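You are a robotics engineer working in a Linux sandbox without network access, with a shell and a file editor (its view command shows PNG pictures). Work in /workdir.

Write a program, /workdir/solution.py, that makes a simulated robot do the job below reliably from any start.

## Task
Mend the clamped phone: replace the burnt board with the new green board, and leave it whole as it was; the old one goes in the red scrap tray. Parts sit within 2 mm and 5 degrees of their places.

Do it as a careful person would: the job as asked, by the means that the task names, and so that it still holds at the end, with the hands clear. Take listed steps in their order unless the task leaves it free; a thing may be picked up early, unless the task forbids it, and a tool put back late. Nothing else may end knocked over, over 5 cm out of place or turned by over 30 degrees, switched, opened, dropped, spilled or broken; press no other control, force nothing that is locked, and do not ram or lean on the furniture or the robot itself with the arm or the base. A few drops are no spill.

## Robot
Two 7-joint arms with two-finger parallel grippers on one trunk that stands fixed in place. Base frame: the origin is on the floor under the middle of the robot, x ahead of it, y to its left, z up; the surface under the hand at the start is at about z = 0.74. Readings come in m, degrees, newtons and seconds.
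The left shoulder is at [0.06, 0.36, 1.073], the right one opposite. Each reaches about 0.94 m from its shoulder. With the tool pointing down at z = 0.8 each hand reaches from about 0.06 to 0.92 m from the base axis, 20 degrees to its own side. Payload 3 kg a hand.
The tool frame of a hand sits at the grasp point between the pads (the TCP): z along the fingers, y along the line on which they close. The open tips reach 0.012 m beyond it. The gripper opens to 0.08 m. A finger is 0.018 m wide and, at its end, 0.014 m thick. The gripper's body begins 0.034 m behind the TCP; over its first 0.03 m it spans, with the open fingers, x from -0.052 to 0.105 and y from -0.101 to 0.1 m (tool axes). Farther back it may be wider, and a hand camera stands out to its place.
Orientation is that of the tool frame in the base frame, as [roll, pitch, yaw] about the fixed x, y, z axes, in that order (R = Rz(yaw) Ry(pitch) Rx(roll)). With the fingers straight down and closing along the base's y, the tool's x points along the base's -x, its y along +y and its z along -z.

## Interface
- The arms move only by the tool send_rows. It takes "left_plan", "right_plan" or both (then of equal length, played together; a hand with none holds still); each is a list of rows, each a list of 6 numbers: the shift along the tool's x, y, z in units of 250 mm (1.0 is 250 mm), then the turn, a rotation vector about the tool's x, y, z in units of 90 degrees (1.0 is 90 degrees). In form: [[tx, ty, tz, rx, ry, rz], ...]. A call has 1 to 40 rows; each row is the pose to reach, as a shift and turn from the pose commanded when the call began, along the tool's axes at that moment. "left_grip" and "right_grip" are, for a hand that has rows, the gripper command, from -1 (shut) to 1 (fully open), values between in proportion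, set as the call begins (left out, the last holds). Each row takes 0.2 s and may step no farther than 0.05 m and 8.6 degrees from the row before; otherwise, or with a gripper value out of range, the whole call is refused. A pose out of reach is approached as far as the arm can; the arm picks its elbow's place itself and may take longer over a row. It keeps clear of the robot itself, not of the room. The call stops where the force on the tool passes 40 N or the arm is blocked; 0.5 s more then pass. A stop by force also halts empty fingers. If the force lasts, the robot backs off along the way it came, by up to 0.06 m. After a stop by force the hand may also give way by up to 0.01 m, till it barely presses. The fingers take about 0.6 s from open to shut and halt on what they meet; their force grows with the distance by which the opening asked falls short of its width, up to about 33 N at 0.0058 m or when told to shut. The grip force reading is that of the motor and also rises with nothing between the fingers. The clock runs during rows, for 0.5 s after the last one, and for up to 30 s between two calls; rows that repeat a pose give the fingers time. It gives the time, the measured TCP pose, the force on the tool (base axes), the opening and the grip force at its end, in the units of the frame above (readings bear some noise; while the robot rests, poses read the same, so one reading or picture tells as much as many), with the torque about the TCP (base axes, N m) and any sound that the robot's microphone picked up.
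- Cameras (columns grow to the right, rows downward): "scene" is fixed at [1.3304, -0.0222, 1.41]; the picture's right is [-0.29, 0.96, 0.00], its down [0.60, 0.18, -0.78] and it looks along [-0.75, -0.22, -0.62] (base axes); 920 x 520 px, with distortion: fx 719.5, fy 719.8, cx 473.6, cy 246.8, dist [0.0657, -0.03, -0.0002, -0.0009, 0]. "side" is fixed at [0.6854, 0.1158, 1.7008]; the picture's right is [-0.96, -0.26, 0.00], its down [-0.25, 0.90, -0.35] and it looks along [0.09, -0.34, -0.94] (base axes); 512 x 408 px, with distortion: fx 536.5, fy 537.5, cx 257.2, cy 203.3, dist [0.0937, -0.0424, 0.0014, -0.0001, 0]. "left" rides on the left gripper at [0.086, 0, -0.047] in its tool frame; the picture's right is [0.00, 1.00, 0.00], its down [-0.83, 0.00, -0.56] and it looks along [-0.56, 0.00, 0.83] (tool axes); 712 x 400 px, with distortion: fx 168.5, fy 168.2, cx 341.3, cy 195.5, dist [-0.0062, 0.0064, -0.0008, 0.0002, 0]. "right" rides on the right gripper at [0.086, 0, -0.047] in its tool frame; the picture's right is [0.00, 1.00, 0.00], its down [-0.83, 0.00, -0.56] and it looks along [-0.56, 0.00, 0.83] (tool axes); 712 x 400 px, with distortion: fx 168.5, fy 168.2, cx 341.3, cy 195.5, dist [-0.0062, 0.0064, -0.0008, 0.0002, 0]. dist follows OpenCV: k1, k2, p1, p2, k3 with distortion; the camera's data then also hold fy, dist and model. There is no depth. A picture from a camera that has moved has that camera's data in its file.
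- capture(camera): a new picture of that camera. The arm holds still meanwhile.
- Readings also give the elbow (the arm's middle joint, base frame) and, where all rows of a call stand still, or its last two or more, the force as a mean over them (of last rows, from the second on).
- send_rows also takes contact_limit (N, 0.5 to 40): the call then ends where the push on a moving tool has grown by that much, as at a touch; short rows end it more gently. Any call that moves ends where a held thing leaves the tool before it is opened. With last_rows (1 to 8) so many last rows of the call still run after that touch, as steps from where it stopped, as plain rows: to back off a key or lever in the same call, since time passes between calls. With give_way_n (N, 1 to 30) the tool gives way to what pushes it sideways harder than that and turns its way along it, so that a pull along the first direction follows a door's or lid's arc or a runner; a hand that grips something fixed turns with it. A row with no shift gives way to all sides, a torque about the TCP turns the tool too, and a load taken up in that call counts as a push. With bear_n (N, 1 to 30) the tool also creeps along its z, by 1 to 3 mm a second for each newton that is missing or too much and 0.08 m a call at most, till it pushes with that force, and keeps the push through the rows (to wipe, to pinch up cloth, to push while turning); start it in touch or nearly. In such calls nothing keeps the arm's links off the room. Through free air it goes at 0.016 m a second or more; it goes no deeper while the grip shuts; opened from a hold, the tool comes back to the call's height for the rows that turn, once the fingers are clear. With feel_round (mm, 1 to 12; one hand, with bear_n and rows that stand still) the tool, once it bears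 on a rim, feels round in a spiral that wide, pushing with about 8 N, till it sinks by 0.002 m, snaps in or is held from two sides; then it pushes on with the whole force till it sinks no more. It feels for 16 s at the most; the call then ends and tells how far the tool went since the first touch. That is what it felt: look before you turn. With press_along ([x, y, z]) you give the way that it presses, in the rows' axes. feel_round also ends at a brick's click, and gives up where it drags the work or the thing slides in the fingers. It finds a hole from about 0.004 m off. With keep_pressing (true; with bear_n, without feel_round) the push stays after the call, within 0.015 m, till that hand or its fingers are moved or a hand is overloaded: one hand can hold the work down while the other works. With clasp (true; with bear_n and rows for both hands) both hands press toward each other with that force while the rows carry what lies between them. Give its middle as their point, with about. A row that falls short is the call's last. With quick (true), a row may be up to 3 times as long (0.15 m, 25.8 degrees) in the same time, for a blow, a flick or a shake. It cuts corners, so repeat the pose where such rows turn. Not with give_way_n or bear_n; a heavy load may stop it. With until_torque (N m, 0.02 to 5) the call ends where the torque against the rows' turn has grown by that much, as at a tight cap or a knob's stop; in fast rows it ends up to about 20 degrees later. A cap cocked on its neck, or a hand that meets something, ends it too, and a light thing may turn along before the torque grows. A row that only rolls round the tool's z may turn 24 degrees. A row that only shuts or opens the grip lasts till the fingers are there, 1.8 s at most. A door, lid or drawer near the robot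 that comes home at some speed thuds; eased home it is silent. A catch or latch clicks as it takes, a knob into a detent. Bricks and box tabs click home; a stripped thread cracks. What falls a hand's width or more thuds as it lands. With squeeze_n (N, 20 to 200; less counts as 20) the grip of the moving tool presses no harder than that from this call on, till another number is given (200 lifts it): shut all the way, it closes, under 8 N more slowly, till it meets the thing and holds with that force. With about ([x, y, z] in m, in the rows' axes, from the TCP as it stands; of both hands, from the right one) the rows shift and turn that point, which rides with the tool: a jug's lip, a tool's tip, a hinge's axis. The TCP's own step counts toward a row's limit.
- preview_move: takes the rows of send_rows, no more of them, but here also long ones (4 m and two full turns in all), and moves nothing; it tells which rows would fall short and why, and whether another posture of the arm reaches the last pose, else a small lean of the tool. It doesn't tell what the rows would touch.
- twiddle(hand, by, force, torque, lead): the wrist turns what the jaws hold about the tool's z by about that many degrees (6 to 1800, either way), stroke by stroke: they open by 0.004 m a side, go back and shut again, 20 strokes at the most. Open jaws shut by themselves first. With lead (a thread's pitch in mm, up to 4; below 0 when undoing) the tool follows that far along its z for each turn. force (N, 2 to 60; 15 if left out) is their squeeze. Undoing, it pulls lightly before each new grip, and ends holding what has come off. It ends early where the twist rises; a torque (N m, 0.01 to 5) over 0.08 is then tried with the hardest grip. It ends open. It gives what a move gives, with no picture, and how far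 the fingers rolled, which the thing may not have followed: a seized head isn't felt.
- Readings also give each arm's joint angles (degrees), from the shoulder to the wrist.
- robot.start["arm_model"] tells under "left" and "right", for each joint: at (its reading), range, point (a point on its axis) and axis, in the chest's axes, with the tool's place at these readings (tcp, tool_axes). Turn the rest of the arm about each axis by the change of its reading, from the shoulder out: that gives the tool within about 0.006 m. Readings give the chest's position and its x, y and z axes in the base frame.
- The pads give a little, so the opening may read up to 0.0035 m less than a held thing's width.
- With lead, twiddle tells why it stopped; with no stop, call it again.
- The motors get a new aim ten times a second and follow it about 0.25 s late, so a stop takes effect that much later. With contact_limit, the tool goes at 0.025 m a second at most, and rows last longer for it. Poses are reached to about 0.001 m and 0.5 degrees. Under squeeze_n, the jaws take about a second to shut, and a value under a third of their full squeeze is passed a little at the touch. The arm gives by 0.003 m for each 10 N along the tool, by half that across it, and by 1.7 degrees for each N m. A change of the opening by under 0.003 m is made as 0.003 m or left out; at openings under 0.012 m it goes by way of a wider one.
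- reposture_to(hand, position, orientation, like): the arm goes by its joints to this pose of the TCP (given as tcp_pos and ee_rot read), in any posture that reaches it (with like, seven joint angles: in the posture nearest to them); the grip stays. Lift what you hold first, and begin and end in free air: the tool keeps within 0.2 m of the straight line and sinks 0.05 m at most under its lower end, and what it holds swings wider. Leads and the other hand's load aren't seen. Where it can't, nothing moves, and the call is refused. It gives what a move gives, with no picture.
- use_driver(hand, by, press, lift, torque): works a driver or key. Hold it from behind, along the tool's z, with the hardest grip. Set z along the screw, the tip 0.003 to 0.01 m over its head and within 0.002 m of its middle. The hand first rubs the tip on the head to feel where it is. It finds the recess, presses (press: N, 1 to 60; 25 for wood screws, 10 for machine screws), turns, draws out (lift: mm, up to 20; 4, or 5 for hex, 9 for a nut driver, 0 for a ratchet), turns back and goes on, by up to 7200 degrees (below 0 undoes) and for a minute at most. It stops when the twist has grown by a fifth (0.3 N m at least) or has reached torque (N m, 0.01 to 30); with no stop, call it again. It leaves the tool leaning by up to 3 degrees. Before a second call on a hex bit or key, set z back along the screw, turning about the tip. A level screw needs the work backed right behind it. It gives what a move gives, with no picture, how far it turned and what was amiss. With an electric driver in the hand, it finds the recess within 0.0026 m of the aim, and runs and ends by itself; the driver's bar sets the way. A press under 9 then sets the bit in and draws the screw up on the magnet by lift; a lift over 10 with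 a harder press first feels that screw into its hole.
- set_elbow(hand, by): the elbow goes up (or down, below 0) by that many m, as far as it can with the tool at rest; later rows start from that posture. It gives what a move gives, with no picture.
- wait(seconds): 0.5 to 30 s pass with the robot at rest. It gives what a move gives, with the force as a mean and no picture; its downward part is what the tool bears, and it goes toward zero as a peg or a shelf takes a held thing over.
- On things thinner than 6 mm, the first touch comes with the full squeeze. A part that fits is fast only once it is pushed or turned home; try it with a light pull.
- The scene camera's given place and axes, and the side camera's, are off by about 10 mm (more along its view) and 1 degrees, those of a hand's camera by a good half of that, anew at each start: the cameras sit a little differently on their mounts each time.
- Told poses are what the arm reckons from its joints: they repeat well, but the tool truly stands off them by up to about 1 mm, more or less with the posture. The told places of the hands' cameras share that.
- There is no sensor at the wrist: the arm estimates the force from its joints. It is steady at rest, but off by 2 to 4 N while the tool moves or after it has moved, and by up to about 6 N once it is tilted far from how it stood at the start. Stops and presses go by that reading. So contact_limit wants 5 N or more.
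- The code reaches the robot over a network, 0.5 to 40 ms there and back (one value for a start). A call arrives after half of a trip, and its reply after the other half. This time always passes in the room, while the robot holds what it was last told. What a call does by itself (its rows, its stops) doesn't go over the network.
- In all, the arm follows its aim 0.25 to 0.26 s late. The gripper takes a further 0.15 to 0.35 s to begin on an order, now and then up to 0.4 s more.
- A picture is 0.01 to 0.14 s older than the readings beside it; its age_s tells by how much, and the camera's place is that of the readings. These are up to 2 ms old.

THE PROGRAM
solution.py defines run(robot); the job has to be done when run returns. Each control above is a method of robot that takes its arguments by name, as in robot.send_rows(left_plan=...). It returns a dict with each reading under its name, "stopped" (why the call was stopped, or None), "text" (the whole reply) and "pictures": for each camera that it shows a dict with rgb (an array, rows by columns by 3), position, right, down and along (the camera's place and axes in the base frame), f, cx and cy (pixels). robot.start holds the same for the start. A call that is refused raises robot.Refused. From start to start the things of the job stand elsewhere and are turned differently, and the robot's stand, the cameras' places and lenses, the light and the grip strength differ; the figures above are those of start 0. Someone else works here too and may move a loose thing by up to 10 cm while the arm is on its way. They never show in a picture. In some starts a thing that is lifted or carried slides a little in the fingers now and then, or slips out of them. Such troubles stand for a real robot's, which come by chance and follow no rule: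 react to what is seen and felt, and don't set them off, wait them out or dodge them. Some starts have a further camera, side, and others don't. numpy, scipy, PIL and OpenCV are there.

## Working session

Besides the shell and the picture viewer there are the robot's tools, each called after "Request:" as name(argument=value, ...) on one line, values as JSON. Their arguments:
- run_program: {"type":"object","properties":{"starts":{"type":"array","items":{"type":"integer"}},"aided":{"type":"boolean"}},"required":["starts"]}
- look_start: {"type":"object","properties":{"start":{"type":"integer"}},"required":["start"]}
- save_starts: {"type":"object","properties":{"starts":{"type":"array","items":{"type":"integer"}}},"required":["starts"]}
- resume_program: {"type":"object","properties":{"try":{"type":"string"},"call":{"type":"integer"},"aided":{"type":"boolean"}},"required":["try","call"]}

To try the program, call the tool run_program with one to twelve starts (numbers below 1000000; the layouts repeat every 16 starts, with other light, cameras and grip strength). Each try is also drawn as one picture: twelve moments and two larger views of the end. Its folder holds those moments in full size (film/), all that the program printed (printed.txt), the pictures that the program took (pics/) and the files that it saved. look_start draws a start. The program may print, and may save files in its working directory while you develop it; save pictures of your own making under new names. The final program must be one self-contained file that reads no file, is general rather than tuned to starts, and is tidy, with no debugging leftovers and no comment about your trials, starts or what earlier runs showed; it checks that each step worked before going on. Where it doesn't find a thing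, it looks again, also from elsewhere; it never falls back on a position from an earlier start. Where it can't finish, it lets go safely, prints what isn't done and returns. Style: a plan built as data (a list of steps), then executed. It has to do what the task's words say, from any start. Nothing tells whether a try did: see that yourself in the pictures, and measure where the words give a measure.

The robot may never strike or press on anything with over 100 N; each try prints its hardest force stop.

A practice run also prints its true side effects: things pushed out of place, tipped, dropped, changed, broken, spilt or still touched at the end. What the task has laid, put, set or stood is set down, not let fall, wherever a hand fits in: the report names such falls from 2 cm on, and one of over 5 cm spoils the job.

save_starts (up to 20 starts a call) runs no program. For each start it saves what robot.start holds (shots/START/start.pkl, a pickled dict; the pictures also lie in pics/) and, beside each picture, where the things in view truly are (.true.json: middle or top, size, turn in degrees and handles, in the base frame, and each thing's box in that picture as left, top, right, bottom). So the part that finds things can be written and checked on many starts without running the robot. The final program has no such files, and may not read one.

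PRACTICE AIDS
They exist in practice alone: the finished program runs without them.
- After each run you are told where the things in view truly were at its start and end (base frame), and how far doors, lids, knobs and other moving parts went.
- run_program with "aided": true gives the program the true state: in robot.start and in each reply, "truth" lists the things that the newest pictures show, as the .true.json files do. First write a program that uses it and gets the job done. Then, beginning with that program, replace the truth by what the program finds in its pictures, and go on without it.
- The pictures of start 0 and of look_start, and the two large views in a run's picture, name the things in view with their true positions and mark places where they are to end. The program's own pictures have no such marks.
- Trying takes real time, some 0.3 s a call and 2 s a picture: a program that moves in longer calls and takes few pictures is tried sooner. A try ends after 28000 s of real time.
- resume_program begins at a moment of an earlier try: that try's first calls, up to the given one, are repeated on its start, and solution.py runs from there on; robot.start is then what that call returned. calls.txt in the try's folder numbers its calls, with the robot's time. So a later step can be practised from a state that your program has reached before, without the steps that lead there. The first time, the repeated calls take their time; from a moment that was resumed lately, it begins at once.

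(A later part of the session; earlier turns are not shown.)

```bash
cd /workdir && ls && wc -l src/*.py dev/*.py && cat build.sh && cat src/a_base.py src/b_view.py
```

```text
__pycache__
build.sh
dev
m_scene_a.png
m_scene_b.png
m_side.png
old
pics
runs
shots
solution.py
src
start0
t.py
t2.py
t3.py
v.png
v2.png
z1.png
z2.png
   121 src/a_base.py
   108 src/b_view.py
   174 src/c_edges.py
    98 src/d_search.py
   153 src/e_parts.py
   110 src/f_arm.py
   123 src/g_bench.py
   112 src/h_sight.py
   235 src/i_hand.py
   338 src/j_job.py
    46 dev/drops.py
    17 dev/e1.py
    16 dev/e10.py
    22 dev/e11.py
    32 dev/e12.py
    20 dev/e2.py
    48 dev/e3.py
    17 dev/e4.py
    19 dev/e5.py
    71 dev/e6.py
    20 dev/e7.py
    44 dev/e8.py
     7 dev/e9.py
    17 dev/geo.py
    69 dev/hook.py
    79 dev/lib0.py
    10 dev/mont.py
    12 dev/orth.py
     3 dev/quiet.py
    73 dev/v.py
  2214 total
#!/bin/sh
# build.sh [extra files...]: solution.py from src, plus any dev files
cd /workdir; cat src/[a-z]_*.py "$@" > solution.py; python -m py_compile solution.py && wc -l solution.py
import heapq
import math
import re
from dataclasses import dataclass, field
from functools import cached_property
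from itertools import islice, product
from typing import Callable

import cv2
import numpy as np
from scipy.optimize import least_squares
from scipy.spatial.transform import Rotation

MM = 0.001
UP = np.array([0.0, 0.0, 1.0])


# ------------------------------------------------------------------ poses (4 x 4 matrices)

def frame(rotation=None, place=(0, 0, 0)):
    pose = np.eye(4)
    if rotation is not None:
        pose[:3, :3] = rotation
    pose[:3, 3] = place
    return pose


def shift(x=0.0, y=0.0, z=0.0):
    return frame(None, (x, y, z))


def turn(axis, degrees):
    return frame(Rotation.from_euler(axis, degrees, degrees=True).as_matrix())


def nudge(step):
    """The pose of a step given as a shift and a rotation vector."""
    return frame(Rotation.from_rotvec(step[3:6]).as_matrix(), step[:3])


def inverse(pose):
    return frame(pose[:3, :3].T, -pose[:3, :3].T @ pose[:3, 3])


def difference(start, end):
    """The step, in the axes of start, that leads to end."""
    step = inverse(start) @ end
    return np.r_[step[:3, 3], Rotation.from_matrix(step[:3, :3]).as_rotvec()]


def between(start, end, share):
    return start @ nudge(share * difference(start, end))


def place_points(pose, points):
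    return points @ pose[:3, :3].T + pose[:3, 3]


def heading(pose):
    return math.degrees(math.atan2(pose[1, 0], pose[0, 0]))


def tilt(pose):
    return math.degrees(math.acos(np.clip(pose[2, 2], -1, 1)))


def face_down(pose):
    return bool(pose[2, 2] < 0)


def slope(pose):
    return min(tilt(pose), 180 - tilt(pose))


def level(place, degrees):
    return frame(None, place) @ turn("z", degrees)


def raised(pose, by):
    return shift(z=by) @ pose


def at_height(pose, z):
    return raised(pose, z - pose[2, 3])


def distance(a, b):
    return float(np.linalg.norm(a[:3, 3] - b[:3, 3]))


def angle(a, b):
    return math.degrees(np.linalg.norm(difference(a, b)[3:]))


OVER = turn("x", 180)


def levelled(pose):
    """The nearest pose that lies level, with the same side up."""
    flat = level(pose[:3, 3], heading(pose))
    return flat @ OVER if face_down(pose) else flat


def block(pose, x0, x1, y0, y1, z0, z1):
    """A solid: a pose with its low and high corner, which are given in mm."""
    return pose, np.array([x0, y0, z0]) * MM, np.array([x1, y1, z1]) * MM


def crossing(solid, points, ways, margin=0.0):
    """How far along their ways the points enter and leave a solid that is widened by margin."""
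    pose, low, high = solid
    start, ways, wider = place_points(inverse(pose), points), ways @ pose[:3, :3], margin * np.array([1, 1, 0])
    ways = np.where(abs(ways) < 1e-9, 1e-9, ways)
    a, b = (low - wider - start) / ways, (high + wider - start) / ways
    return np.minimum(a, b).max(axis=-1), np.maximum(a, b).min(axis=-1)


def lattice(x0, x1, y0, y1, z, spacing):
    """Points that cover a level rectangle given in mm."""
    xs, ys = (np.linspace(a, b, math.ceil(abs(b - a) / spacing) + 1) for a, b in ((x0, x1), (y0, y1)))
    return np.array([(x, y, z) for x in xs for y in ys]) * MM


# ------------------------------------------------------------------ pictures

CHANNELS = {
    "light": (0.33, 0.34, 0.33),
    "white": (0.6, 0.0, 0.4),
    "blue": (0.0, -1.0, 1.0),
    "olive": (0.0, 1.0, -1.0),
    "brass": (0.6, 0.4, -1.0),
    "teal": (-1.0, 0.5, 0.5),
    "red": (1.0, -0.5, -0.5),
}


class Camera:
    """What stays the same between the pictures of one camera: its colour cast and its seat on the mount."""

    def __init__(self, picture):
        self.mount, self.calibrated = np.eye(4), False
        pixels = cv2.blur(picture["rgb"], (5, 5))[::4, ::4].reshape(-1, 3).astype(np.float32)
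        pixels = pixels[(pixels.min(axis=1) > 40) & (pixels.max(axis=1) < 245)]
        self.grey = np.ones(3, np.float32)
        for spread in (0.35, 0.2, 0.12):
            even = pixels / self.grey
            plain = even.max(axis=1) - even.min(axis=1) < spread * even.mean(axis=1)
            if plain.sum() > 50:
                self.grey = np.median(pixels[plain] / pixels[plain].mean(axis=1, keepdims=True), axis=0)


class View:
    """One picture with its geometry; a hand's picture also knows where the fingers are."""

    def __init__(self, picture, camera, tool=None, opening=0.0):
        self.picture, self.camera, self.tool, self.opening = picture, camera, tool, opening
        axes = np.column_stack([picture["right"], picture["down"], picture["along"]])
        self.told = frame(Rotation.from_matrix(axes).as_matrix(), picture["position"])
        rgb = picture["rgb"].astype(np.float32) / camera.grey
        self.rgb = (rgb / np.percentile(rgb[::4, ::4].mean(axis=2), 70)).astype(np.float32)
        self.channels = {}

    @property
    def pose(self):
        return self.told @ self.camera.mount

    def channel(self, name):
        if name not in self.channels:
            mix = cv2.GaussianBlur(self.rgb @ np.float32(CHANNELS[name]), (0, 0), 0.6)
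            self.channels[name] = mix / (cv2.GaussianBlur(self.rgb.mean(axis=2), (0, 0), 10) + 0.15)
        return self.channels[name]

    def project(self, points, pose=None):
        pose = self.pose if pose is None else pose
        local = (points - pose[:3, 3]) @ pose[:3, :3]
        depth = np.maximum(local[..., 2], 1e-3)
        x, y = np.clip(local[..., 0] / depth, -2.6, 2.6), np.clip(local[..., 1] / depth, -2.6, 2.6)
        k1, k2, p1, p2, k3 = self.picture.get("dist", np.zeros(5))
        r2 = np.minimum(x * x + y * y, 1.5 * (self.picture["cx"] / self.picture["f"]) ** 2)
        gain = 1 + r2 * (k1 + r2 * (k2 + r2 * k3))
        u = x * gain + 2 * p1 * x * y + p2 * (r2 + 2 * x * x)
        v = y * gain + 2 * p2 * x * y + p1 * (r2 + 2 * y * y)
        return np.stack([self.picture["f"] * u + self.picture["cx"],
                         self.picture.get("fy", self.picture["f"]) * v + self.picture["cy"]], axis=-1)

    @cached_property
    def clear(self):
        """1 where the picture shows the room, 0 on its rim and on the gripper."""
        mask = np.zeros(self.rgb.shape[:2], np.float32)
        mask[3:-3, 3:-3] = 1
        if self.tool is not None:
            inner = self.opening / 2 + MM
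            solids = [box(-0.052, 0.032, -0.1, 0.1, -0.04, -0.034)]
            for side in (-1, 1):
                solids.append(box(-0.01, 0.01, side * inner, side * (inner + 0.015), -0.01, 0.013))
                solids.append(box(-0.012, 0.012, side * inner, side * (inner + 0.028), -0.036, -0.008))
            for corners in solids:
                outline = self.project(place_points(self.tool, corners)).astype(np.int32)
                cv2.fillConvexPoly(mask, cv2.convexHull(outline), 0)
        return mask

    @cached_property
    def room(self):
        return np.where(self.clear[..., None] > 0, self.rgb, np.float32(0.8))

    @cached_property
    def traits(self):
        return traits(cv2.GaussianBlur(self.room, (0, 0), 0.9), 3.0)

    def shows(self, pixels):
        return sample(self.clear, pixels, cv2.BORDER_CONSTANT) > 0.99


def traits(rgb, grain):
    """Brightness, two measures of colour, and the detail that is finer than grain pixels."""
    mean = rgb.mean(axis=-1)
    light = np.log(mean + 0.25)
    red, blue = (np.clip((rgb[..., k] - rgb[..., 1]) / (mean + 0.15), -0.6, 0.6) for k in (0, 2))
    return np.stack([light, red, blue, light - cv2.GaussianBlur(light, (0, 0), grain)], axis=-1).astype(np.float32)


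def box(x0, x1, y0, y1, z0, z1):
    return np.array(list(product((x0, x1), (y0, y1), (z0, z1))), float)


def sample(image, pixels, border=cv2.BORDER_REPLICATE):
    grid = pixels.reshape(len(pixels), -1, 2).astype(np.float32)
    values = cv2.remap(image, grid, None, cv2.INTER_LINEAR, borderMode=border)
    return values.reshape(pixels.shape[:-1] + image.shape[2:])
```

```bash
cd /workdir && cat src/c_edges.py src/d_search.py src/e_parts.py
```

```text
# ------------------------------------------------------------------ fitting a drawing's edges to pictures

BRIGHTER, DARKER, GROOVE = range(3)
FACE, BRINK, FOOT = range(3)


@dataclass
class Edges:
    """Points on the edges of a thing, each with the way out of the patch that it bounds.

    look tells how the patch differs from what lies outside. when tells from where the edge counts: whenever
    its FACE is seen, as the BRINK of a hidden wall, or as the FOOT of a wall in view.
    """
    point: np.ndarray
    out: np.ndarray
    face: np.ndarray
    channel: np.ndarray
    look: np.ndarray
    when: np.ndarray
    weight: np.ndarray

    def __add__(self, other):
        return Edges(*(np.concatenate([a, b]) for a, b in zip(vars(self).values(), vars(other).values())))

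    def __getitem__(self, chosen):
        return Edges(*(a[chosen] for a in vars(self).values()))

    def moved(self, pose):
        return Edges(place_points(pose, self.point), self.out @ pose[:3, :3].T, self.face @ pose[:3, :3].T,
                     self.channel, self.look, self.when, self.weight)


def edges(outline, z, channel, look, when=FACE, weight=1.0, face=1):
    """Edges from an outline (points and ways out, in mm) at the height z."""
    point, out = outline
    n = len(point)
    return Edges(np.c_[point, np.full(n, z)] * MM, np.c_[out, np.zeros(n)], np.tile(face * UP, (n, 1)),
                 np.full(n, channel), np.full(n, look), np.full(n, when), np.full(n, float(weight)))


def line(start, end, out, spacing=2.0):
    n = max(2, round(math.dist(start, end) / spacing))
    return np.linspace(start, end, n), np.tile(np.array(out, float), (n, 1))


def circle(x, y, radius, n=8):
    turns = np.arange(n) * 2 * np.pi / n
    out = np.c_[np.cos(turns), np.sin(turns)]
    return (x, y) + radius * out, out


def joined(outlines):
    return tuple(np.concatenate(column) for column in zip(*outlines))


def rectangle(x0, x1, half, corner=1.5, spacing=2.0):
    """The straight sides of a rectangle that lies evenly about the x axis."""
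    a, b, c = x0 + corner, x1 - corner, half - corner
    return joined([line((a, half), (b, half), (0, 1), spacing), line((a, -half), (b, -half), (0, -1), spacing),
                   line((x0, -c), (x0, c), (-1, 0), spacing), line((x1, -c), (x1, c), (1, 0), spacing)])


def slab(outline, bottom, top, channel, look, weight=1.0):
    """The edges that a slab's two rims give it against the background, seen from above or from below."""
    return (edges(outline, top, channel, look, BRINK, weight) + edges(outline, bottom, channel, look, FOOT, weight)
            + edges(outline, bottom, channel, look, BRINK, weight, -1) + edges(outline, top, channel, look, FOOT, weight, -1))


@dataclass
class Matches:
    """The edges that a view should show, and the lines in the picture that were found for them."""
    view: View
    edges: Edges
    normal: np.ndarray
    target: np.ndarray
    strength: np.ndarray

    def misses(self, pose, mount):
        pixels = self.view.project(place_points(pose, self.edges.point), self.view.told @ mount)
        return np.einsum("ij,ij->i", pixels, self.normal) - self.target


def hidden(view, points, solids):
    behind = np.zeros(len(points), bool)
    for solid in solids:
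        enter, leave = crossing(solid, points, view.pose[:3, 3] - points)
        behind |= (enter < leave) & (leave > 0.01) & (enter < 1)
    return behind


def match(view, drawing, pose, reach, solids=()):
    """Looks across each visible edge, up to reach pixels, for the line in the picture that belongs to it."""
    placed = drawing.moved(pose)
    sight = view.pose[:3, 3] - placed.point
    sight /= np.linalg.norm(sight, axis=1, keepdims=True)
    wall = np.einsum("ij,ij->i", sight, placed.out)
    pixel = view.project(placed.point)
    seen = np.choose(placed.when, [True, wall <= 0.02, wall > 0.02])
    seen &= (np.einsum("ij,ij->i", sight, placed.face) > 0.15) & view.shows(pixel)
    seen &= ~hidden(view, placed.point, solids)
    if not seen.any():
        return None
    placed, pixel = placed[seen], pixel[seen]
    along = view.project(placed.point + MM * np.cross(placed.face, placed.out)) - pixel
    along /= np.linalg.norm(along, axis=1, keepdims=True) + 1e-9
    normal = along[:, ::-1] * (1, -1)
    outward = np.einsum("ij,ij->i", view.project(placed.point + MM * placed.out) - pixel, normal)
    normal *= np.where(outward < 0, -1, 1)[:, None]

    steps = np.arange(-reach - 2, reach + 2.01, 0.5)
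    strip = (pixel[:, None, None] + steps[:, None, None] * normal[:, None, None]
             + np.array([-0.8, 0, 0.8])[:, None] * along[:, None, None])
    profile = np.zeros(strip.shape[:2])
    for name in set(placed.channel):
        rows = placed.channel == name
        profile[rows] = sample(view.channel(name), strip[rows]).mean(axis=2)
    fall = profile[:, 1:-5] - profile[:, 5:-1]
    hollow = (profile[:, :-6] + profile[:, 6:]) / 2 - profile[:, 3:-3]
    answer = np.choose(placed.look[:, None], [fall, -fall, 2 * hollow])
    before, here, after, offsets = answer[:, :-2], answer[:, 1:-1], answer[:, 2:], steps[4:-4]
    peaks = np.where((here >= before) & (here > after), np.sqrt(np.maximum(here, 0)), 0)
    chosen = np.argmax(peaks * np.exp(-0.5 * (offsets / (0.8 * reach)) ** 2), axis=1)
    pick = np.arange(len(chosen)), chosen
    bend = np.minimum(before[pick] - 2 * here[pick] + after[pick], -1e-9)
    offset = offsets[chosen] + np.clip(0.25 * (before[pick] - after[pick]) / bend, -0.25, 0.25)
    strength = np.clip((peaks[pick] ** 2 - 0.025) / 0.075, 0, 1)
    return Matches(view, drawing[seen], normal, np.einsum("ij,ij->i", pixel, normal) + offset, strength)


def spread(x, y, z, roll, pitch, yaw):
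    """How far a pose may be off, given in mm and degrees along its own axes."""
    return np.r_[np.array([x, y, z]) * MM, np.radians([roll, pitch, yaw])]


FREE = spread(10, 10, 10, 20, 20, 20)
LYING = spread(10, 10, 10, 0.03, 0.03, 10)
FIXED_HEIGHT = spread(10, 10, 0.01, 0.03, 0.03, 10)
MOUNT = spread(8, 8, 8, 0.7, 0.7, 0.7)


def fit(drawing, guess, views, leeway=FREE, reaches=(6, 4, 2.5, 1.5, 1.5), solids=(), calibrate=False):
    """The pose near guess at which the drawing lies on the pictures, and the share of its edges found there.

    With calibrate, the seat of the views' camera on its mount is fitted too.
    """
    pose, camera = guess, views[0].camera
    scales = np.r_[leeway, MOUNT] if calibrate else leeway
    for reach in reaches:
        found = [m for m in (match(v, drawing, pose, reach, solids) for v in views) if m]
        if not found:
            return pose, 0.0
        trust = np.concatenate([m.strength * m.edges.weight for m in found])

        def misses(step):
            mounts = [m.view.camera.mount @ nudge(step[6:]) if calibrate else m.view.camera.mount for m in found]
            return np.concatenate([m.misses(pose @ nudge(step), mount) for m, mount in zip(found, mounts)])

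        miss = misses(np.zeros(len(scales)))
        slopes = np.column_stack([(misses(1e-5 * unit) - miss) / 1e-5 for unit in np.eye(len(scales))])
        drift = difference(guess, pose)
        if calibrate:
            drift = np.r_[drift, difference(np.eye(4), camera.mount)]
        step = np.zeros(len(scales))
        for width in (reach, reach / 2, reach / 3, reach / 3):
            weight = trust / (1 + ((miss + slopes @ step) / width) ** 2)
            step = -np.linalg.solve(slopes.T @ (weight[:, None] * slopes) + np.diag(scales ** -2.0),
                                    slopes.T @ (weight * miss) + drift / scales ** 2)
        pose = pose @ nudge(step)
        if calibrate:
            camera.mount = camera.mount @ nudge(step[6:])
    agree = np.exp(-0.5 * ((miss + slopes @ step) / 0.8) ** 2)
    return pose, float(trust @ agree / sum(m.edges.weight.sum() for m in found))


# ------------------------------------------------------------------ searching pictures for a coloured sketch

CELL = 1.5
COLOURS, DETAIL = np.float32([1, 1, 1, 0]), np.float32([0.3, 0.7, 0.7, 2.5])


@dataclass(eq=False)
class Face:
    """One side of a thing as coloured patches (x0, x1, half width, colour) on the x-y plane of pose.

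    stress tells how much each of the traits counts.
    """
    pose: np.ndarray
    patches: list
    stress: np.ndarray = field(default_factory=COLOURS.copy)

    def stencil(self, degrees):
        """The traits of the patches, turned and painted on cells, and each cell's weight."""
        half = math.ceil(max(math.hypot(max(-x0, x1), width) for x0, x1, width, _ in self.patches) / CELL)
        steps = np.arange(-2 * half, 2 * half + 1) * CELL / 2
        u, v = np.meshgrid(steps, steps)
        c, s = math.cos(math.radians(degrees)), math.sin(math.radians(degrees))
        x, y = c * u + s * v, c * v - s * u
        paint = np.zeros(x.shape + (4,), np.float32)
        for x0, x1, width, colour in self.patches:
            paint[(x >= x0) & (x <= x1) & (abs(y) <= width)] = (*colour, 1)
        paint = cv2.GaussianBlur(paint, (0, 0), 1.4)[::2, ::2]
        weight = paint[..., 3] ** 2 / (paint[..., 3] ** 2).sum()
        pattern = traits((paint[..., :3] + 1e-3) / (paint[..., 3:] + 1e-3), 1.7) * self.stress
        pattern[..., 0] -= (pattern[..., 0] * weight).sum()
        return pattern, weight

    @cached_property
    def dots(self):
        """Every other cell of the stencil: places in the thing's frame, traits and weights."""
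        pattern, weight = self.stencil(0)
        rows, columns = 2 * np.array(np.nonzero(weight[::2, ::2] > 0.3 * weight.max()))
        places = (np.c_[columns, rows, 0 * rows] - len(weight) // 2 * np.array([1, 1, 0])) * CELL * MM
        return place_points(self.pose, places), pattern[rows, columns], weight[rows, columns] / weight[rows, columns].sum()

    def compare(self, poses, views):
        """For each of the thing's poses, how far the pictures differ from this face, and their joint contrast."""
        places, pattern, weight = self.dots
        placed = places @ poses[:, :3, :3].transpose(0, 2, 1) + poses[:, None, :3, 3]
        seen = np.array([sample(view.traits, view.project(placed)) for view in views]) * self.stress
        seen[..., 0] -= (seen[..., 0] @ weight)[..., None]
        return [(squares.sum(axis=3) @ weight).mean(axis=0) for squares in ((seen - pattern) ** 2, seen ** 2 + pattern ** 2)]

    def likeness(self, poses, views):
        misfit, contrast = self.compare(poses, views)
        return 1 - misfit / contrast

    def search(self, view, planes, radius, turns, keep):
        """The thing's likeliest poses with this face on a plane, within radius of its origin, with their likeness."""
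        stencils = [self.stencil(degrees) for degrees in turns]
        span = math.ceil(radius / (CELL * MM))
        found = []
        for plane in planes:
            image = plan_view(view, plane, span + len(stencils[0][1]) // 2) * self.stress
            light, energy = np.ascontiguousarray(image[..., 0]), (image ** 2).sum(axis=2)
            for degrees, (pattern, weight) in zip(turns, stencils):
                common = cv2.matchTemplate(image, pattern * weight[..., None], cv2.TM_CCORR)
                own = cv2.matchTemplate(energy, weight, cv2.TM_CCORR) - cv2.matchTemplate(light, weight, cv2.TM_CCORR) ** 2
                likeness = 2 * common / (own + (pattern ** 2 * weight[..., None]).sum())
                for _ in range(3):
                    _, peak, _, cell = cv2.minMaxLoc(likeness)
                    place = [(k - span) * CELL * MM for k in cell] + [0]
                    found.append((plane @ level(place, degrees) @ inverse(self.pose), peak))
                    cv2.circle(likeness, cell, 16, -1, -1)
        kept = []
        for pose, likeness in sorted(found, key=lambda result: -result[1]):
            if len(kept) < keep and all(distance(pose, other) > 0.025 or angle(pose, other) > 45 for other, _ in kept):
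                kept.append((pose, likeness))
        return kept

    def settle(self, guess, views):
        """The likeliest pose in the wider surroundings of guess, which may lean any way."""
        chance = np.random.default_rng(0)
        centre, scatter = np.zeros(6), np.diag(spread(7, 7, 12, 22, 22, 12) ** 2)
        for _ in range(12):
            steps = chance.multivariate_normal(centre, scatter, 150)
            poses = np.tile(np.eye(4), (len(steps), 1, 1))
            poses[:, :3, :3], poses[:, :3, 3] = Rotation.from_rotvec(steps[:, 3:]).as_matrix(), steps[:, :3]
            likeness = self.likeness(guess @ poses, views)
            elite = steps[np.argsort(-likeness)[:15]]
            scatter = 0.25 * scatter + 0.75 * (elite - centre).T @ (elite - centre) / len(elite)
            centre = elite.mean(axis=0)
        return guess @ nudge(elite[0])


def plan_view(view, pose, half):
    """The picture's traits as they would lie on the x-y plane of pose, half cells each way."""
    steps = np.arange(-2 * half, 2 * half + 1) * CELL * MM / 2
    x, y = np.meshgrid(steps, steps)
    pixels = view.project(place_points(pose, np.stack([x, y, np.zeros_like(x)], axis=-1)))
    return traits(cv2.GaussianBlur(sample(view.room, pixels), (0, 0), 1.0)[::2, ::2], 1.7)


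# ------------------------------------------------------------------ the things of the job
# Lengths in mm. A part's frame lies under its middle, x toward the keypad's end of the phone. The vice's frame
# lies on the mat, under the phone's middle.

BLUE, GREEN, SOOT = (0.4, 0.52, 0.88), (0.44, 0.77, 0.54), (0.51, 0.64, 0.48)
WHITE, PALE, KEYS, STEEL = (1.4, 1.4, 1.4), (1.15, 1.16, 1.18), (1.1, 1.12, 1.2), (1.05, 1.05, 1.05)
DARK, GLASS, SHADE = (0.4, 0.4, 0.42), (0.31, 0.35, 0.4), (0.48, 0.57, 0.58)
STAIN, SCORCH, CHAR = (1.1, 1.05, 1.0), (0.86, 0.78, 0.66), (0.46, 0.44, 0.41)
RED, BACKGROUND = (1.05, 0.32, 0.3), (0.62, 0.78, 0.8)
KEY_PITCH = (7.6, 11.35)
KEY_ROWS = np.arange(-2, 3) * KEY_PITCH[0] - 3


@dataclass(eq=False)
class Thing:
    """A thing's shape and looks.

    grips are the fingertips' heights when it is pinched from above and from below, aside is where it is best
    laid down, and aliases are the moves after which a pattern on it looks much the same.
    """
    name: str
    size: tuple
    drawing: Edges
    faces: list
    seat: np.ndarray = field(default_factory=shift)
    grips: tuple = (0, 0)
    aside: tuple = (200, 290)
    aliases: tuple = ()

    def solid(self, pose):
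        length, width, height = self.size
        return block(pose, -length / 2, length / 2, -width / 2, width / 2, 0, height)

    @cached_property
    def underside(self):
        return lattice(-self.size[0] / 2, self.size[0] / 2, -self.size[1] / 2, self.size[1] / 2, 0, 5)

    @cached_property
    def hull(self):
        return np.vstack([self.underside, self.underside + self.size[2] * MM * UP])

    def middle(self, pose):
        return place_points(pose, self.size[2] / 2 * MM * UP)

    def face(self, pose):
        return self.faces[-1 if face_down(pose) else 0]

    def misfit(self, pose, views):
        return float(self.face(pose).compare(pose[None], views)[0][0])

    def likeness(self, pose, views):
        return float(self.face(pose).likeness(pose[None], views)[0])


def upper(length, width, z, colour, *patches):
    """A slab's face at the height z, with a strip of background round it."""
    ground = (-length / 2 - 4, length / 2 + 4, width / 2 + 4, BACKGROUND)
    return Face(shift(z=z * MM), [ground, (-length / 2, length / 2, width / 2, colour), *patches])


def lower(*sketch):
    face = upper(*sketch)
    return Face(face.pose @ OVER, face.patches)


def window(x0, x1, half):
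    point, out = rectangle(x0, x1, half)
    return slab((point, -out), 11.8, 13, "blue", BRIGHTER)


def holes(x, y, bottom, top, channel):
    outline = joined([circle(x, side * y, 1.6) for side in (-1, 1)])
    return edges(outline, top, channel, DARKER, weight=0.5) + edges(outline, bottom, channel, DARKER, weight=0.5, face=-1)


def key_grid():
    along, across = KEY_PITCH
    rows = [line((x, y - 3.5), (x, y + 3.5), (1, 0)) for x in KEY_ROWS[1:] - along / 2 for y in (-across, 0, across)]
    columns = [line((x - 2, y), (x + 2, y), (0, 1), 1.4) for x in KEY_ROWS for y in (-across / 2, across / 2)]
    return edges(joined(rows + columns), 6.7, "light", GROOVE)


def key_patches():
    outer, middle = ([(x - 3.3, x + 3.3, half, KEYS) for x in KEY_ROWS] for half in (16.4, 5.1))
    return [(-23.5, 17.5, 19, DARK), *outer, (-23.5, 17.5, 6.3, DARK), *middle]


def board_edges():
    return (edges(rectangle(3, 47, 19.1, 2.5, 1.5), 3.4, "white", BRIGHTER)
            + edges(rectangle(-35, 35, 15, 2.5), 0, "white", BRIGHTER, face=-1)
            + slab(rectangle(-55, 55, 22, 5), 1.8, 3.4, "olive", BRIGHTER, 0.5) + holes(50, 13, 1.8, 3.4, "olive"))


def key_base():
    outline = rectangle(-23.3, 17.3, 18.65, 3)
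    return edges(outline, 4.8, "light", DARKER, BRINK, 0.5) + edges(outline, 2, "light", DARKER, FOOT, 0.5)


WINDOWS = (3, 47, 19, SHADE), (-44, -6, 18, SHADE)
COVER = Thing(
    "front cover", (120, 52, 13),
    window(3.4, 46.6, 19.55) + edges(rectangle(-43.6, -6.3, 17.75), 13, "blue", DARKER)
    + edges(rectangle(-43.6, -6.3, 17.75), 11.8, "blue", DARKER, face=-1)
    + slab(rectangle(-59.9, 59.9, 25.9, 9), 0, 11.3, "blue", BRIGHTER, 0.5),
    [upper(120, 52, 11, BLUE, *WINDOWS), lower(120, 52, 7, BLUE, *WINDOWS)],
    seat=shift(z=30.2 * MM), grips=(2.5, 9), aside=(275, 220))
KEYPAD = Thing(
    "keypad", (54, 46, 7),
    key_grid() + key_base() + slab(rectangle(-27, 27, 23, 4), 0, 2, "white", BRIGHTER, 0.5) + holes(22.5, 13, 0, 2, "white"),
    [Face(shift(z=6.5 * MM), [(-24, 20, 19, STEEL), *key_patches()], DETAIL), lower(54, 46, 0, PALE)],
    seat=shift(27.5 * MM, 0, 37.3 * MM), grips=(0.5, 4), aside=(180, 160),
    aliases=(*(shift(*step * MM) for step in np.r_[np.diag(KEY_PITCH), -np.diag(KEY_PITCH)]), shift(-6 * MM) @ turn("z", 180)))
SCREEN = Thing(
    "screen", (53, 46, 4),
    edges(rectangle(-17.8, 24.9, 20, 2, 1.5), 4, "light", DARKER)
    + slab(rectangle(-26.5, 26.5, 23, 4), 0, 4, "white", BRIGHTER, 0.5) + holes(-22, 17, 0, 4, "white"),
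    [upper(53, 46, 4, PALE, (-18, 24.5, 20, GLASS)), lower(53, 46, 0, PALE)],
    seat=shift(-28 * MM, 0, 37.2 * MM), grips=(0.7, 3.4), aside=(100, 120))
BURNT = Thing(
    "burnt board", (110, 44, 3.4), board_edges(),
    [upper(110, 44, 3.4, SOOT, (-32, -10, 10, CHAR), (3, 47, 19, STAIN), (9, 40, 12, SCORCH)),
     lower(110, 44, 1, GREEN, (-35, 35, 15, STEEL))],
    seat=shift(z=34 * MM), grips=(-0.5, 3.4))
NEW = Thing(
    "new board", BURNT.size, BURNT.drawing,
    [upper(110, 44, 3.4, GREEN, (3, 47, 19, WHITE)), BURNT.faces[1]],
    seat=BURNT.seat, grips=BURNT.grips)
TRAY = Thing(
    "scrap tray", (150, 76, 18),
    edges(rectangle(-74.7, 74.7, 37.7, 10, 3), 16.5, "red", BRIGHTER, BRINK)
    + edges(rectangle(-73, 73, 36, 10, 3), 1.5, "red", BRIGHTER, FOOT, 0.3),
    [upper(150, 76, 17, RED)])
VICE = Thing(
    "vice", (160, 110, 9.2),
    edges(rectangle(-80, 80, 55, 6, 3), 9, "teal", DARKER)
    + edges(rectangle(61.5, 69, 15, 1.5, 1.5), 29, "brass", BRIGHTER, BRINK)
    + edges(rectangle(-69, -61.5, 15, 1.5, 3), 29, "brass", BRIGHTER, BRINK), [])
PHONE = Thing(
    "phone", (120, 52, 43.2), COVER.drawing.moved(COVER.seat) + key_grid().moved(KEYPAD.seat),
    [Face(shift(z=43.2 * MM), [(-60, 60, 26, BLUE), (3, 47, 20, DARK), (6, 44, 17, PALE), (-44, -6, 18, GLASS)])])
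PARTS = (COVER, KEYPAD, SCREEN, BURNT, NEW)
GOES_IN_AFTER = {NEW: (), SCREEN: (NEW,), KEYPAD: (SCREEN,), COVER: (SCREEN, KEYPAD)}

MAT = (-155, 135, -250, 250, -8, 0)
VICE_BODY = [(-60, 60, -26, 26, 9.2, 30), (-55, 55, -21, 21, 30, 33), (-69, 69, -15, 15, 9.2, 28.5),
             (69, 82, -7, 7, 12, 27)]
PINS = [(x - 1.3, x + 1.3, y - 1.3, y + 1.3, 33, 41) for x, y in ((50, 13), (50, -13), (-50, 17), (-50, -17))]
PADS = [(-30, 30, 112, 132, 0, 8)]
TRAY_WALLS = [(-75, 75, -38, 38, 0, 4), (-75, 75, -38, -35, 0, 18), (-75, 75, 35, 38, 0, 18),
              (-75, -72, -38, 38, 0, 18), (72, 75, -38, 38, 0, 18)]
LEAFLET = shift(-170 * MM, 0, -8 * MM) @ turn("y", 56), (-330, 0, -230, 230, -100, 0)
```

```bash
cd /workdir && cat src/f_arm.py src/g_bench.py
```

```text
# ------------------------------------------------------------------ the arm

TIP = 12.3
ROW_UNITS = np.r_[np.full(3, 0.25), np.full(3, np.pi / 2)]
SHOULDERS = {"left": np.array([0.06, 0.36]), "right": np.array([0.06, -0.36])}
BODY = np.vstack([lattice(-52, 105, -101, 101, -34, 16), lattice(-60, 120, -105, 105, -100, 60)])


class Setback(Exception):
    """A step went wrong in a way that a new attempt may mend."""


def fingers(opening):
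    """Points on the fingers' ends and backs, in the tool's frame."""
    inner = opening / 2 / MM
    one = np.vstack([lattice(-9, 9, inner, inner + 14, TIP, 4.5), lattice(-10, 10, inner + 20, inner + 20, -6, 10),
                     lattice(-10, 10, inner + 27, inner + 27, -20, 10)])
    return np.vstack([one, one * (1, -1, 1)])


class Arm:
    """One arm with its camera. aim is the pose that the arm was last told, pose the one that it measures."""

    def __init__(self, robot, side):
        self.robot, self.side = robot, side
        self.camera = Camera(robot.start["pictures"][side])
        self.wrist_middle = np.mean(robot.start["arm_model"][side]["range"][-1])
        self.sounds = []
        self.read(robot.start)
        self.aim, self.halted = self.pose, False

    def read(self, reply):
        rotation = Rotation.from_euler("xyz", reply[f"{self.side}_ee_rot"], degrees=True)
        self.pose = frame(rotation.as_matrix(), reply[f"{self.side}_tcp_pos"])
        self.opening = reply[f"{self.side}_gripper_width"]
        self.force = np.array(reply[f"{self.side}_contact_force"])
        self.wrist = reply[f"{self.side}_joint angles"][-1]
        self.sounds += re.findall("[a-z]+", str(reply.get("heard") or ""))

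    def plan(self, poses):
        return {f"{self.side}_plan": [(difference(self.aim, pose) / ROW_UNITS).tolist() for pose in poses]}

    def spin(self, goal):
        """The turn about the vertical that leads to goal's heading without passing the wrist's stop."""
        wanted = self.wrist - (heading(goal) - heading(self.aim))
        return self.wrist - (self.wrist_middle + (wanted - self.wrist_middle + 180) % 360 - 180)

    def way_to(self, goal, count):
        """Poses at even steps from the aim to goal."""
        spin = self.spin(goal)
        start = frame((turn("z", spin) @ self.aim)[:3, :3], self.aim[:3, 3])
        poses = [(between(start, goal, share), turn("z", spin * (share - 1))) for share in np.linspace(0, 1, count + 1)]
        return [frame((back @ pose)[:3, :3], pose[:3, 3]) for pose, back in poses]

    def reaches(self, *poses):
        rows = self.way_to(poses[0], 3)[1:] + list(poses[1:])
        return "fall short" not in self.robot.preview_move(**self.plan(rows))["text"]

    def play(self, poses, opening=None, **options):
        """Sends the poses as rows; tells why they were not all reached, or None."""
        if opening is not None:
            options[f"{self.side}_grip"] = float(np.clip(opening / 0.04 - 1, -1, 1))
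        while poses:
            count = next((k for k, pose in enumerate(poses[:40]) if angle(self.aim, pose) > 170), 40)
            batch, poses = poses[:count], poses[count:]
            reply = self.robot.send_rows(**self.plan(batch), **options)
            self.read(reply)
            why = reply["stopped"] or ("out of reach" if "out of reach" in reply["text"] else None)
            self.aim = self.pose if why else batch[-1]
            if why:
                self.halted = True
                return why
        return None

    def rows(self, goals, pace):
        poses = [self.aim]
        for goal in goals:
            start = poses[-1]
            count = max(1, math.ceil(distance(start, goal) / pace), math.ceil(angle(start, goal) / 6))
            poses += [between(start, goal, (k + 1) / count) for k in range(count)]
        return poses[1:]

    def push(self, goal, pace=0.003, **options):
        """A move that may end in touch."""
        return self.play(self.rows([goal], pace) + [goal], **options)

    def move(self, *goals, pace=0.03, **options):
        """A move through free air, after which the arm stands still."""
        unsure, self.halted = self.halted, False
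        why = self.play(self.rows(goals, pace) + [goals[-1]] * 2, **options)
        if why:
            raise Setback(f"the arm stopped: {why}")
        self.aim = between(self.aim, self.pose, 1.0 if unsure else 0.3)

    def grip(self, opening):
        self.play([self.aim], opening)

    def look(self):
        picture = self.robot.capture(camera=self.side)["pictures"][self.side]
        return View(picture, self.camera, self.pose, self.opening)

    def stretch(self, pose):
        return float(np.linalg.norm(pose[:2, 3] - SHOULDERS[self.side]))

    def drawn_in(self, pose, stretch=0.785):
        """The pose, moved toward the shoulder where it lies too far out."""
        excess = max(0.0, 1 - stretch / self.stretch(pose))
        return shift(*(excess * (SHOULDERS[self.side] - pose[:2, 3]))) @ pose


# ------------------------------------------------------------------ what stands where

TABLE = 0.74


class Bench:
    """What is known of the bench.

    where holds the loose things' poses as last seen, put the spots where they were laid down, lost the poses near
    which to search for the missing ones, and taken the places where something unknown was felt.
    """

    def __init__(self):
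        self.vice, self.where, self.put, self.lost, self.taken = None, {}, {}, {}, []

    def lose(self, thing, near):
        self.where.pop(thing, None)
        self.lost[thing] = near

    def seat(self, part):
        return self.vice @ part.seat

    def seated(self, part, pose=None):
        """Whether no corner of the part is off its place in the phone; the cover may still stand a little proud."""
        pose = self.where.get(part) if pose is None else pose
        if pose is None:
            return False
        off = (place_points(inverse(self.seat(part)) @ pose, part.underside) - part.underside) / MM
        return abs(off[:, :2]).max() < 1.8 and -2.5 < off[:, 2].min() and off[:, 2].max() < (2.9 if part is COVER else 1.7)

    def on_phone(self, part):
        points = place_points(inverse(self.vice) @ self.where[part], part.underside) / MM
        return bool(((abs(points[:, 0]) < 62) & (abs(points[:, 1]) < 28)).any())

    def in_tray(self, part):
        points = abs(place_points(inverse(self.where[TRAY]) @ self.where[part], part.underside)) / MM
        return bool((points.max(axis=0) < (74, 37, 13)).all())

    def solids(self, skip=()):
        """What may hide a thing from the camera."""
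        solids = [block(self.vice, *corners) for corners in VICE_BODY]
        for thing, pose in self.where.items():
            if thing not in skip:
                solids += [block(pose, *wall) for wall in TRAY_WALLS] if thing is TRAY else [thing.solid(pose)]
        return solids

    def ground(self, points, skip=(), margin=0.0):
        """The height of whatever lies under each point, things being taken as wider by margin."""
        fixed = [VICE.solid(self.vice), block(self.vice @ LEAFLET[0], *LEAFLET[1])]
        fixed += [block(self.vice, *corners) for corners in [MAT] + PINS + PADS]
        height = np.full(points.shape[:-1], self.vice[2, 3] + MAT[4] * MM)
        for solid in fixed + self.taken + self.solids(skip):
            enter, leave = crossing(solid, points, UP, margin)
            height = np.where(enter < leave, np.maximum(height, points[..., 2] + leave), height)
        return height

    def gap(self, pose, points, skip=(), margin=0.0):
        """How far points that ride with a pose are above what lies under them."""
        placed = place_points(pose, points)
        return float((placed[:, 2] - self.ground(placed, skip, margin)).min())

    def above(self, tool, points, clearance):
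        """The tool's pose, raised where need be to clear everything, also a loose thing that has been moved."""
        placed = place_points(tool, points)
        ground = np.maximum(self.ground(placed, margin=0.012), self.vice[2, 3] + TRAY.size[2] * MM)
        return raised(tool, max(0.0, clearance - (placed[:, 2] - ground).min()))

    def route(self, poses, points, clearance):
        """The poses, raised to one arch that keeps the points just clear of everything."""
        heights = np.array([self.above(pose, points, clearance)[2, 3] for pose in poses])
        heights = np.minimum(np.maximum.accumulate(heights), np.maximum.accumulate(heights[::-1])[::-1])
        return [at_height(pose, z) for pose, z in zip(poses, heights)]

    def floor(self, part, pose):
        """The height of the ground at a pose if it is level there, with room for the part and for the fingers."""
        length, width, _ = part.size
        room = np.vstack([lattice(-length / 2 - 6, length / 2 + 6, -width / 2 - 4, width / 2 + 4, 0, 4),
                          lattice(-15, 15, -width / 2 - 25, width / 2 + 25, 0, 4)])
        ground = self.ground(place_points(levelled(pose), room), [part], MM)
        return float(ground.mean()) if np.ptp(ground) < MM and ground.max() < self.vice[2, 3] + MM else None

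    def free_spots(self, part):
        """Places to lay the part down, the most fitting first."""
        places = lattice(-100, 300, 0, 300, 0, 10)
        for place in places[np.argsort(np.linalg.norm(places[:, :2] / MM - part.aside, axis=1))]:
            spot = self.vice @ shift(*place)
            floor = self.floor(part, spot)
            if floor is not None:
                yield at_height(spot, floor)

    def dropped(self, part, pose):
        """The pose, lowered or raised until the part rests on what lies under it."""
        return raised(pose, -self.gap(pose, part.hull, [part], -0.003))

    def settled(self, part, pose):
        """A measured pose, put right in height and lean where it is plain what the part rests on."""
        if part is not TRAY and self.seated(part, pose):
            return at_height(levelled(pose), self.seat(part)[2, 3])
        rest = self.dropped(part, levelled(pose))
        return rest if slope(pose) < 3.5 and distance(rest, pose) < 0.002 else pose

    def way_out(self, part, wanted):
        """The places by which a part best slides, never uphill, to a pose that is wanted; None if there is none."""
        queue, seen = [(0.0, ((0, 0),), self.where[part])], set()
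        while queue and len(seen) < 900:
            cost, cells, pose = heapq.heappop(queue)
            if cells[-1] in seen:
                continue
            seen.add(cells[-1])
            flat = shift(*(part.middle(pose) - part.middle(levelled(pose)))) @ levelled(pose)
            rest = min((self.dropped(part, p) for p in (flat, pose)), key=lambda p: part.middle(p)[2])
            if len(cells) > 1 and part.middle(rest)[2] > part.middle(pose)[2] + 0.003:
                continue
            if len(cells) > 3 and wanted(rest):
                return [self.vice[:3, :2] @ cell * 0.01 for cell in cells]
            effort = 3 if self.gap(rest, part.hull, [part], 0.005) < -0.003 else 1
            for step in product((-1, 0, 1), repeat=2):
                cell = tuple(np.add(cells[-1], step))
                onward = shift(*(self.vice[:3, :2] @ step * 0.01)) @ rest
                heapq.heappush(queue, (cost + effort * math.hypot(*step), (*cells, cell), onward))
        return None
```

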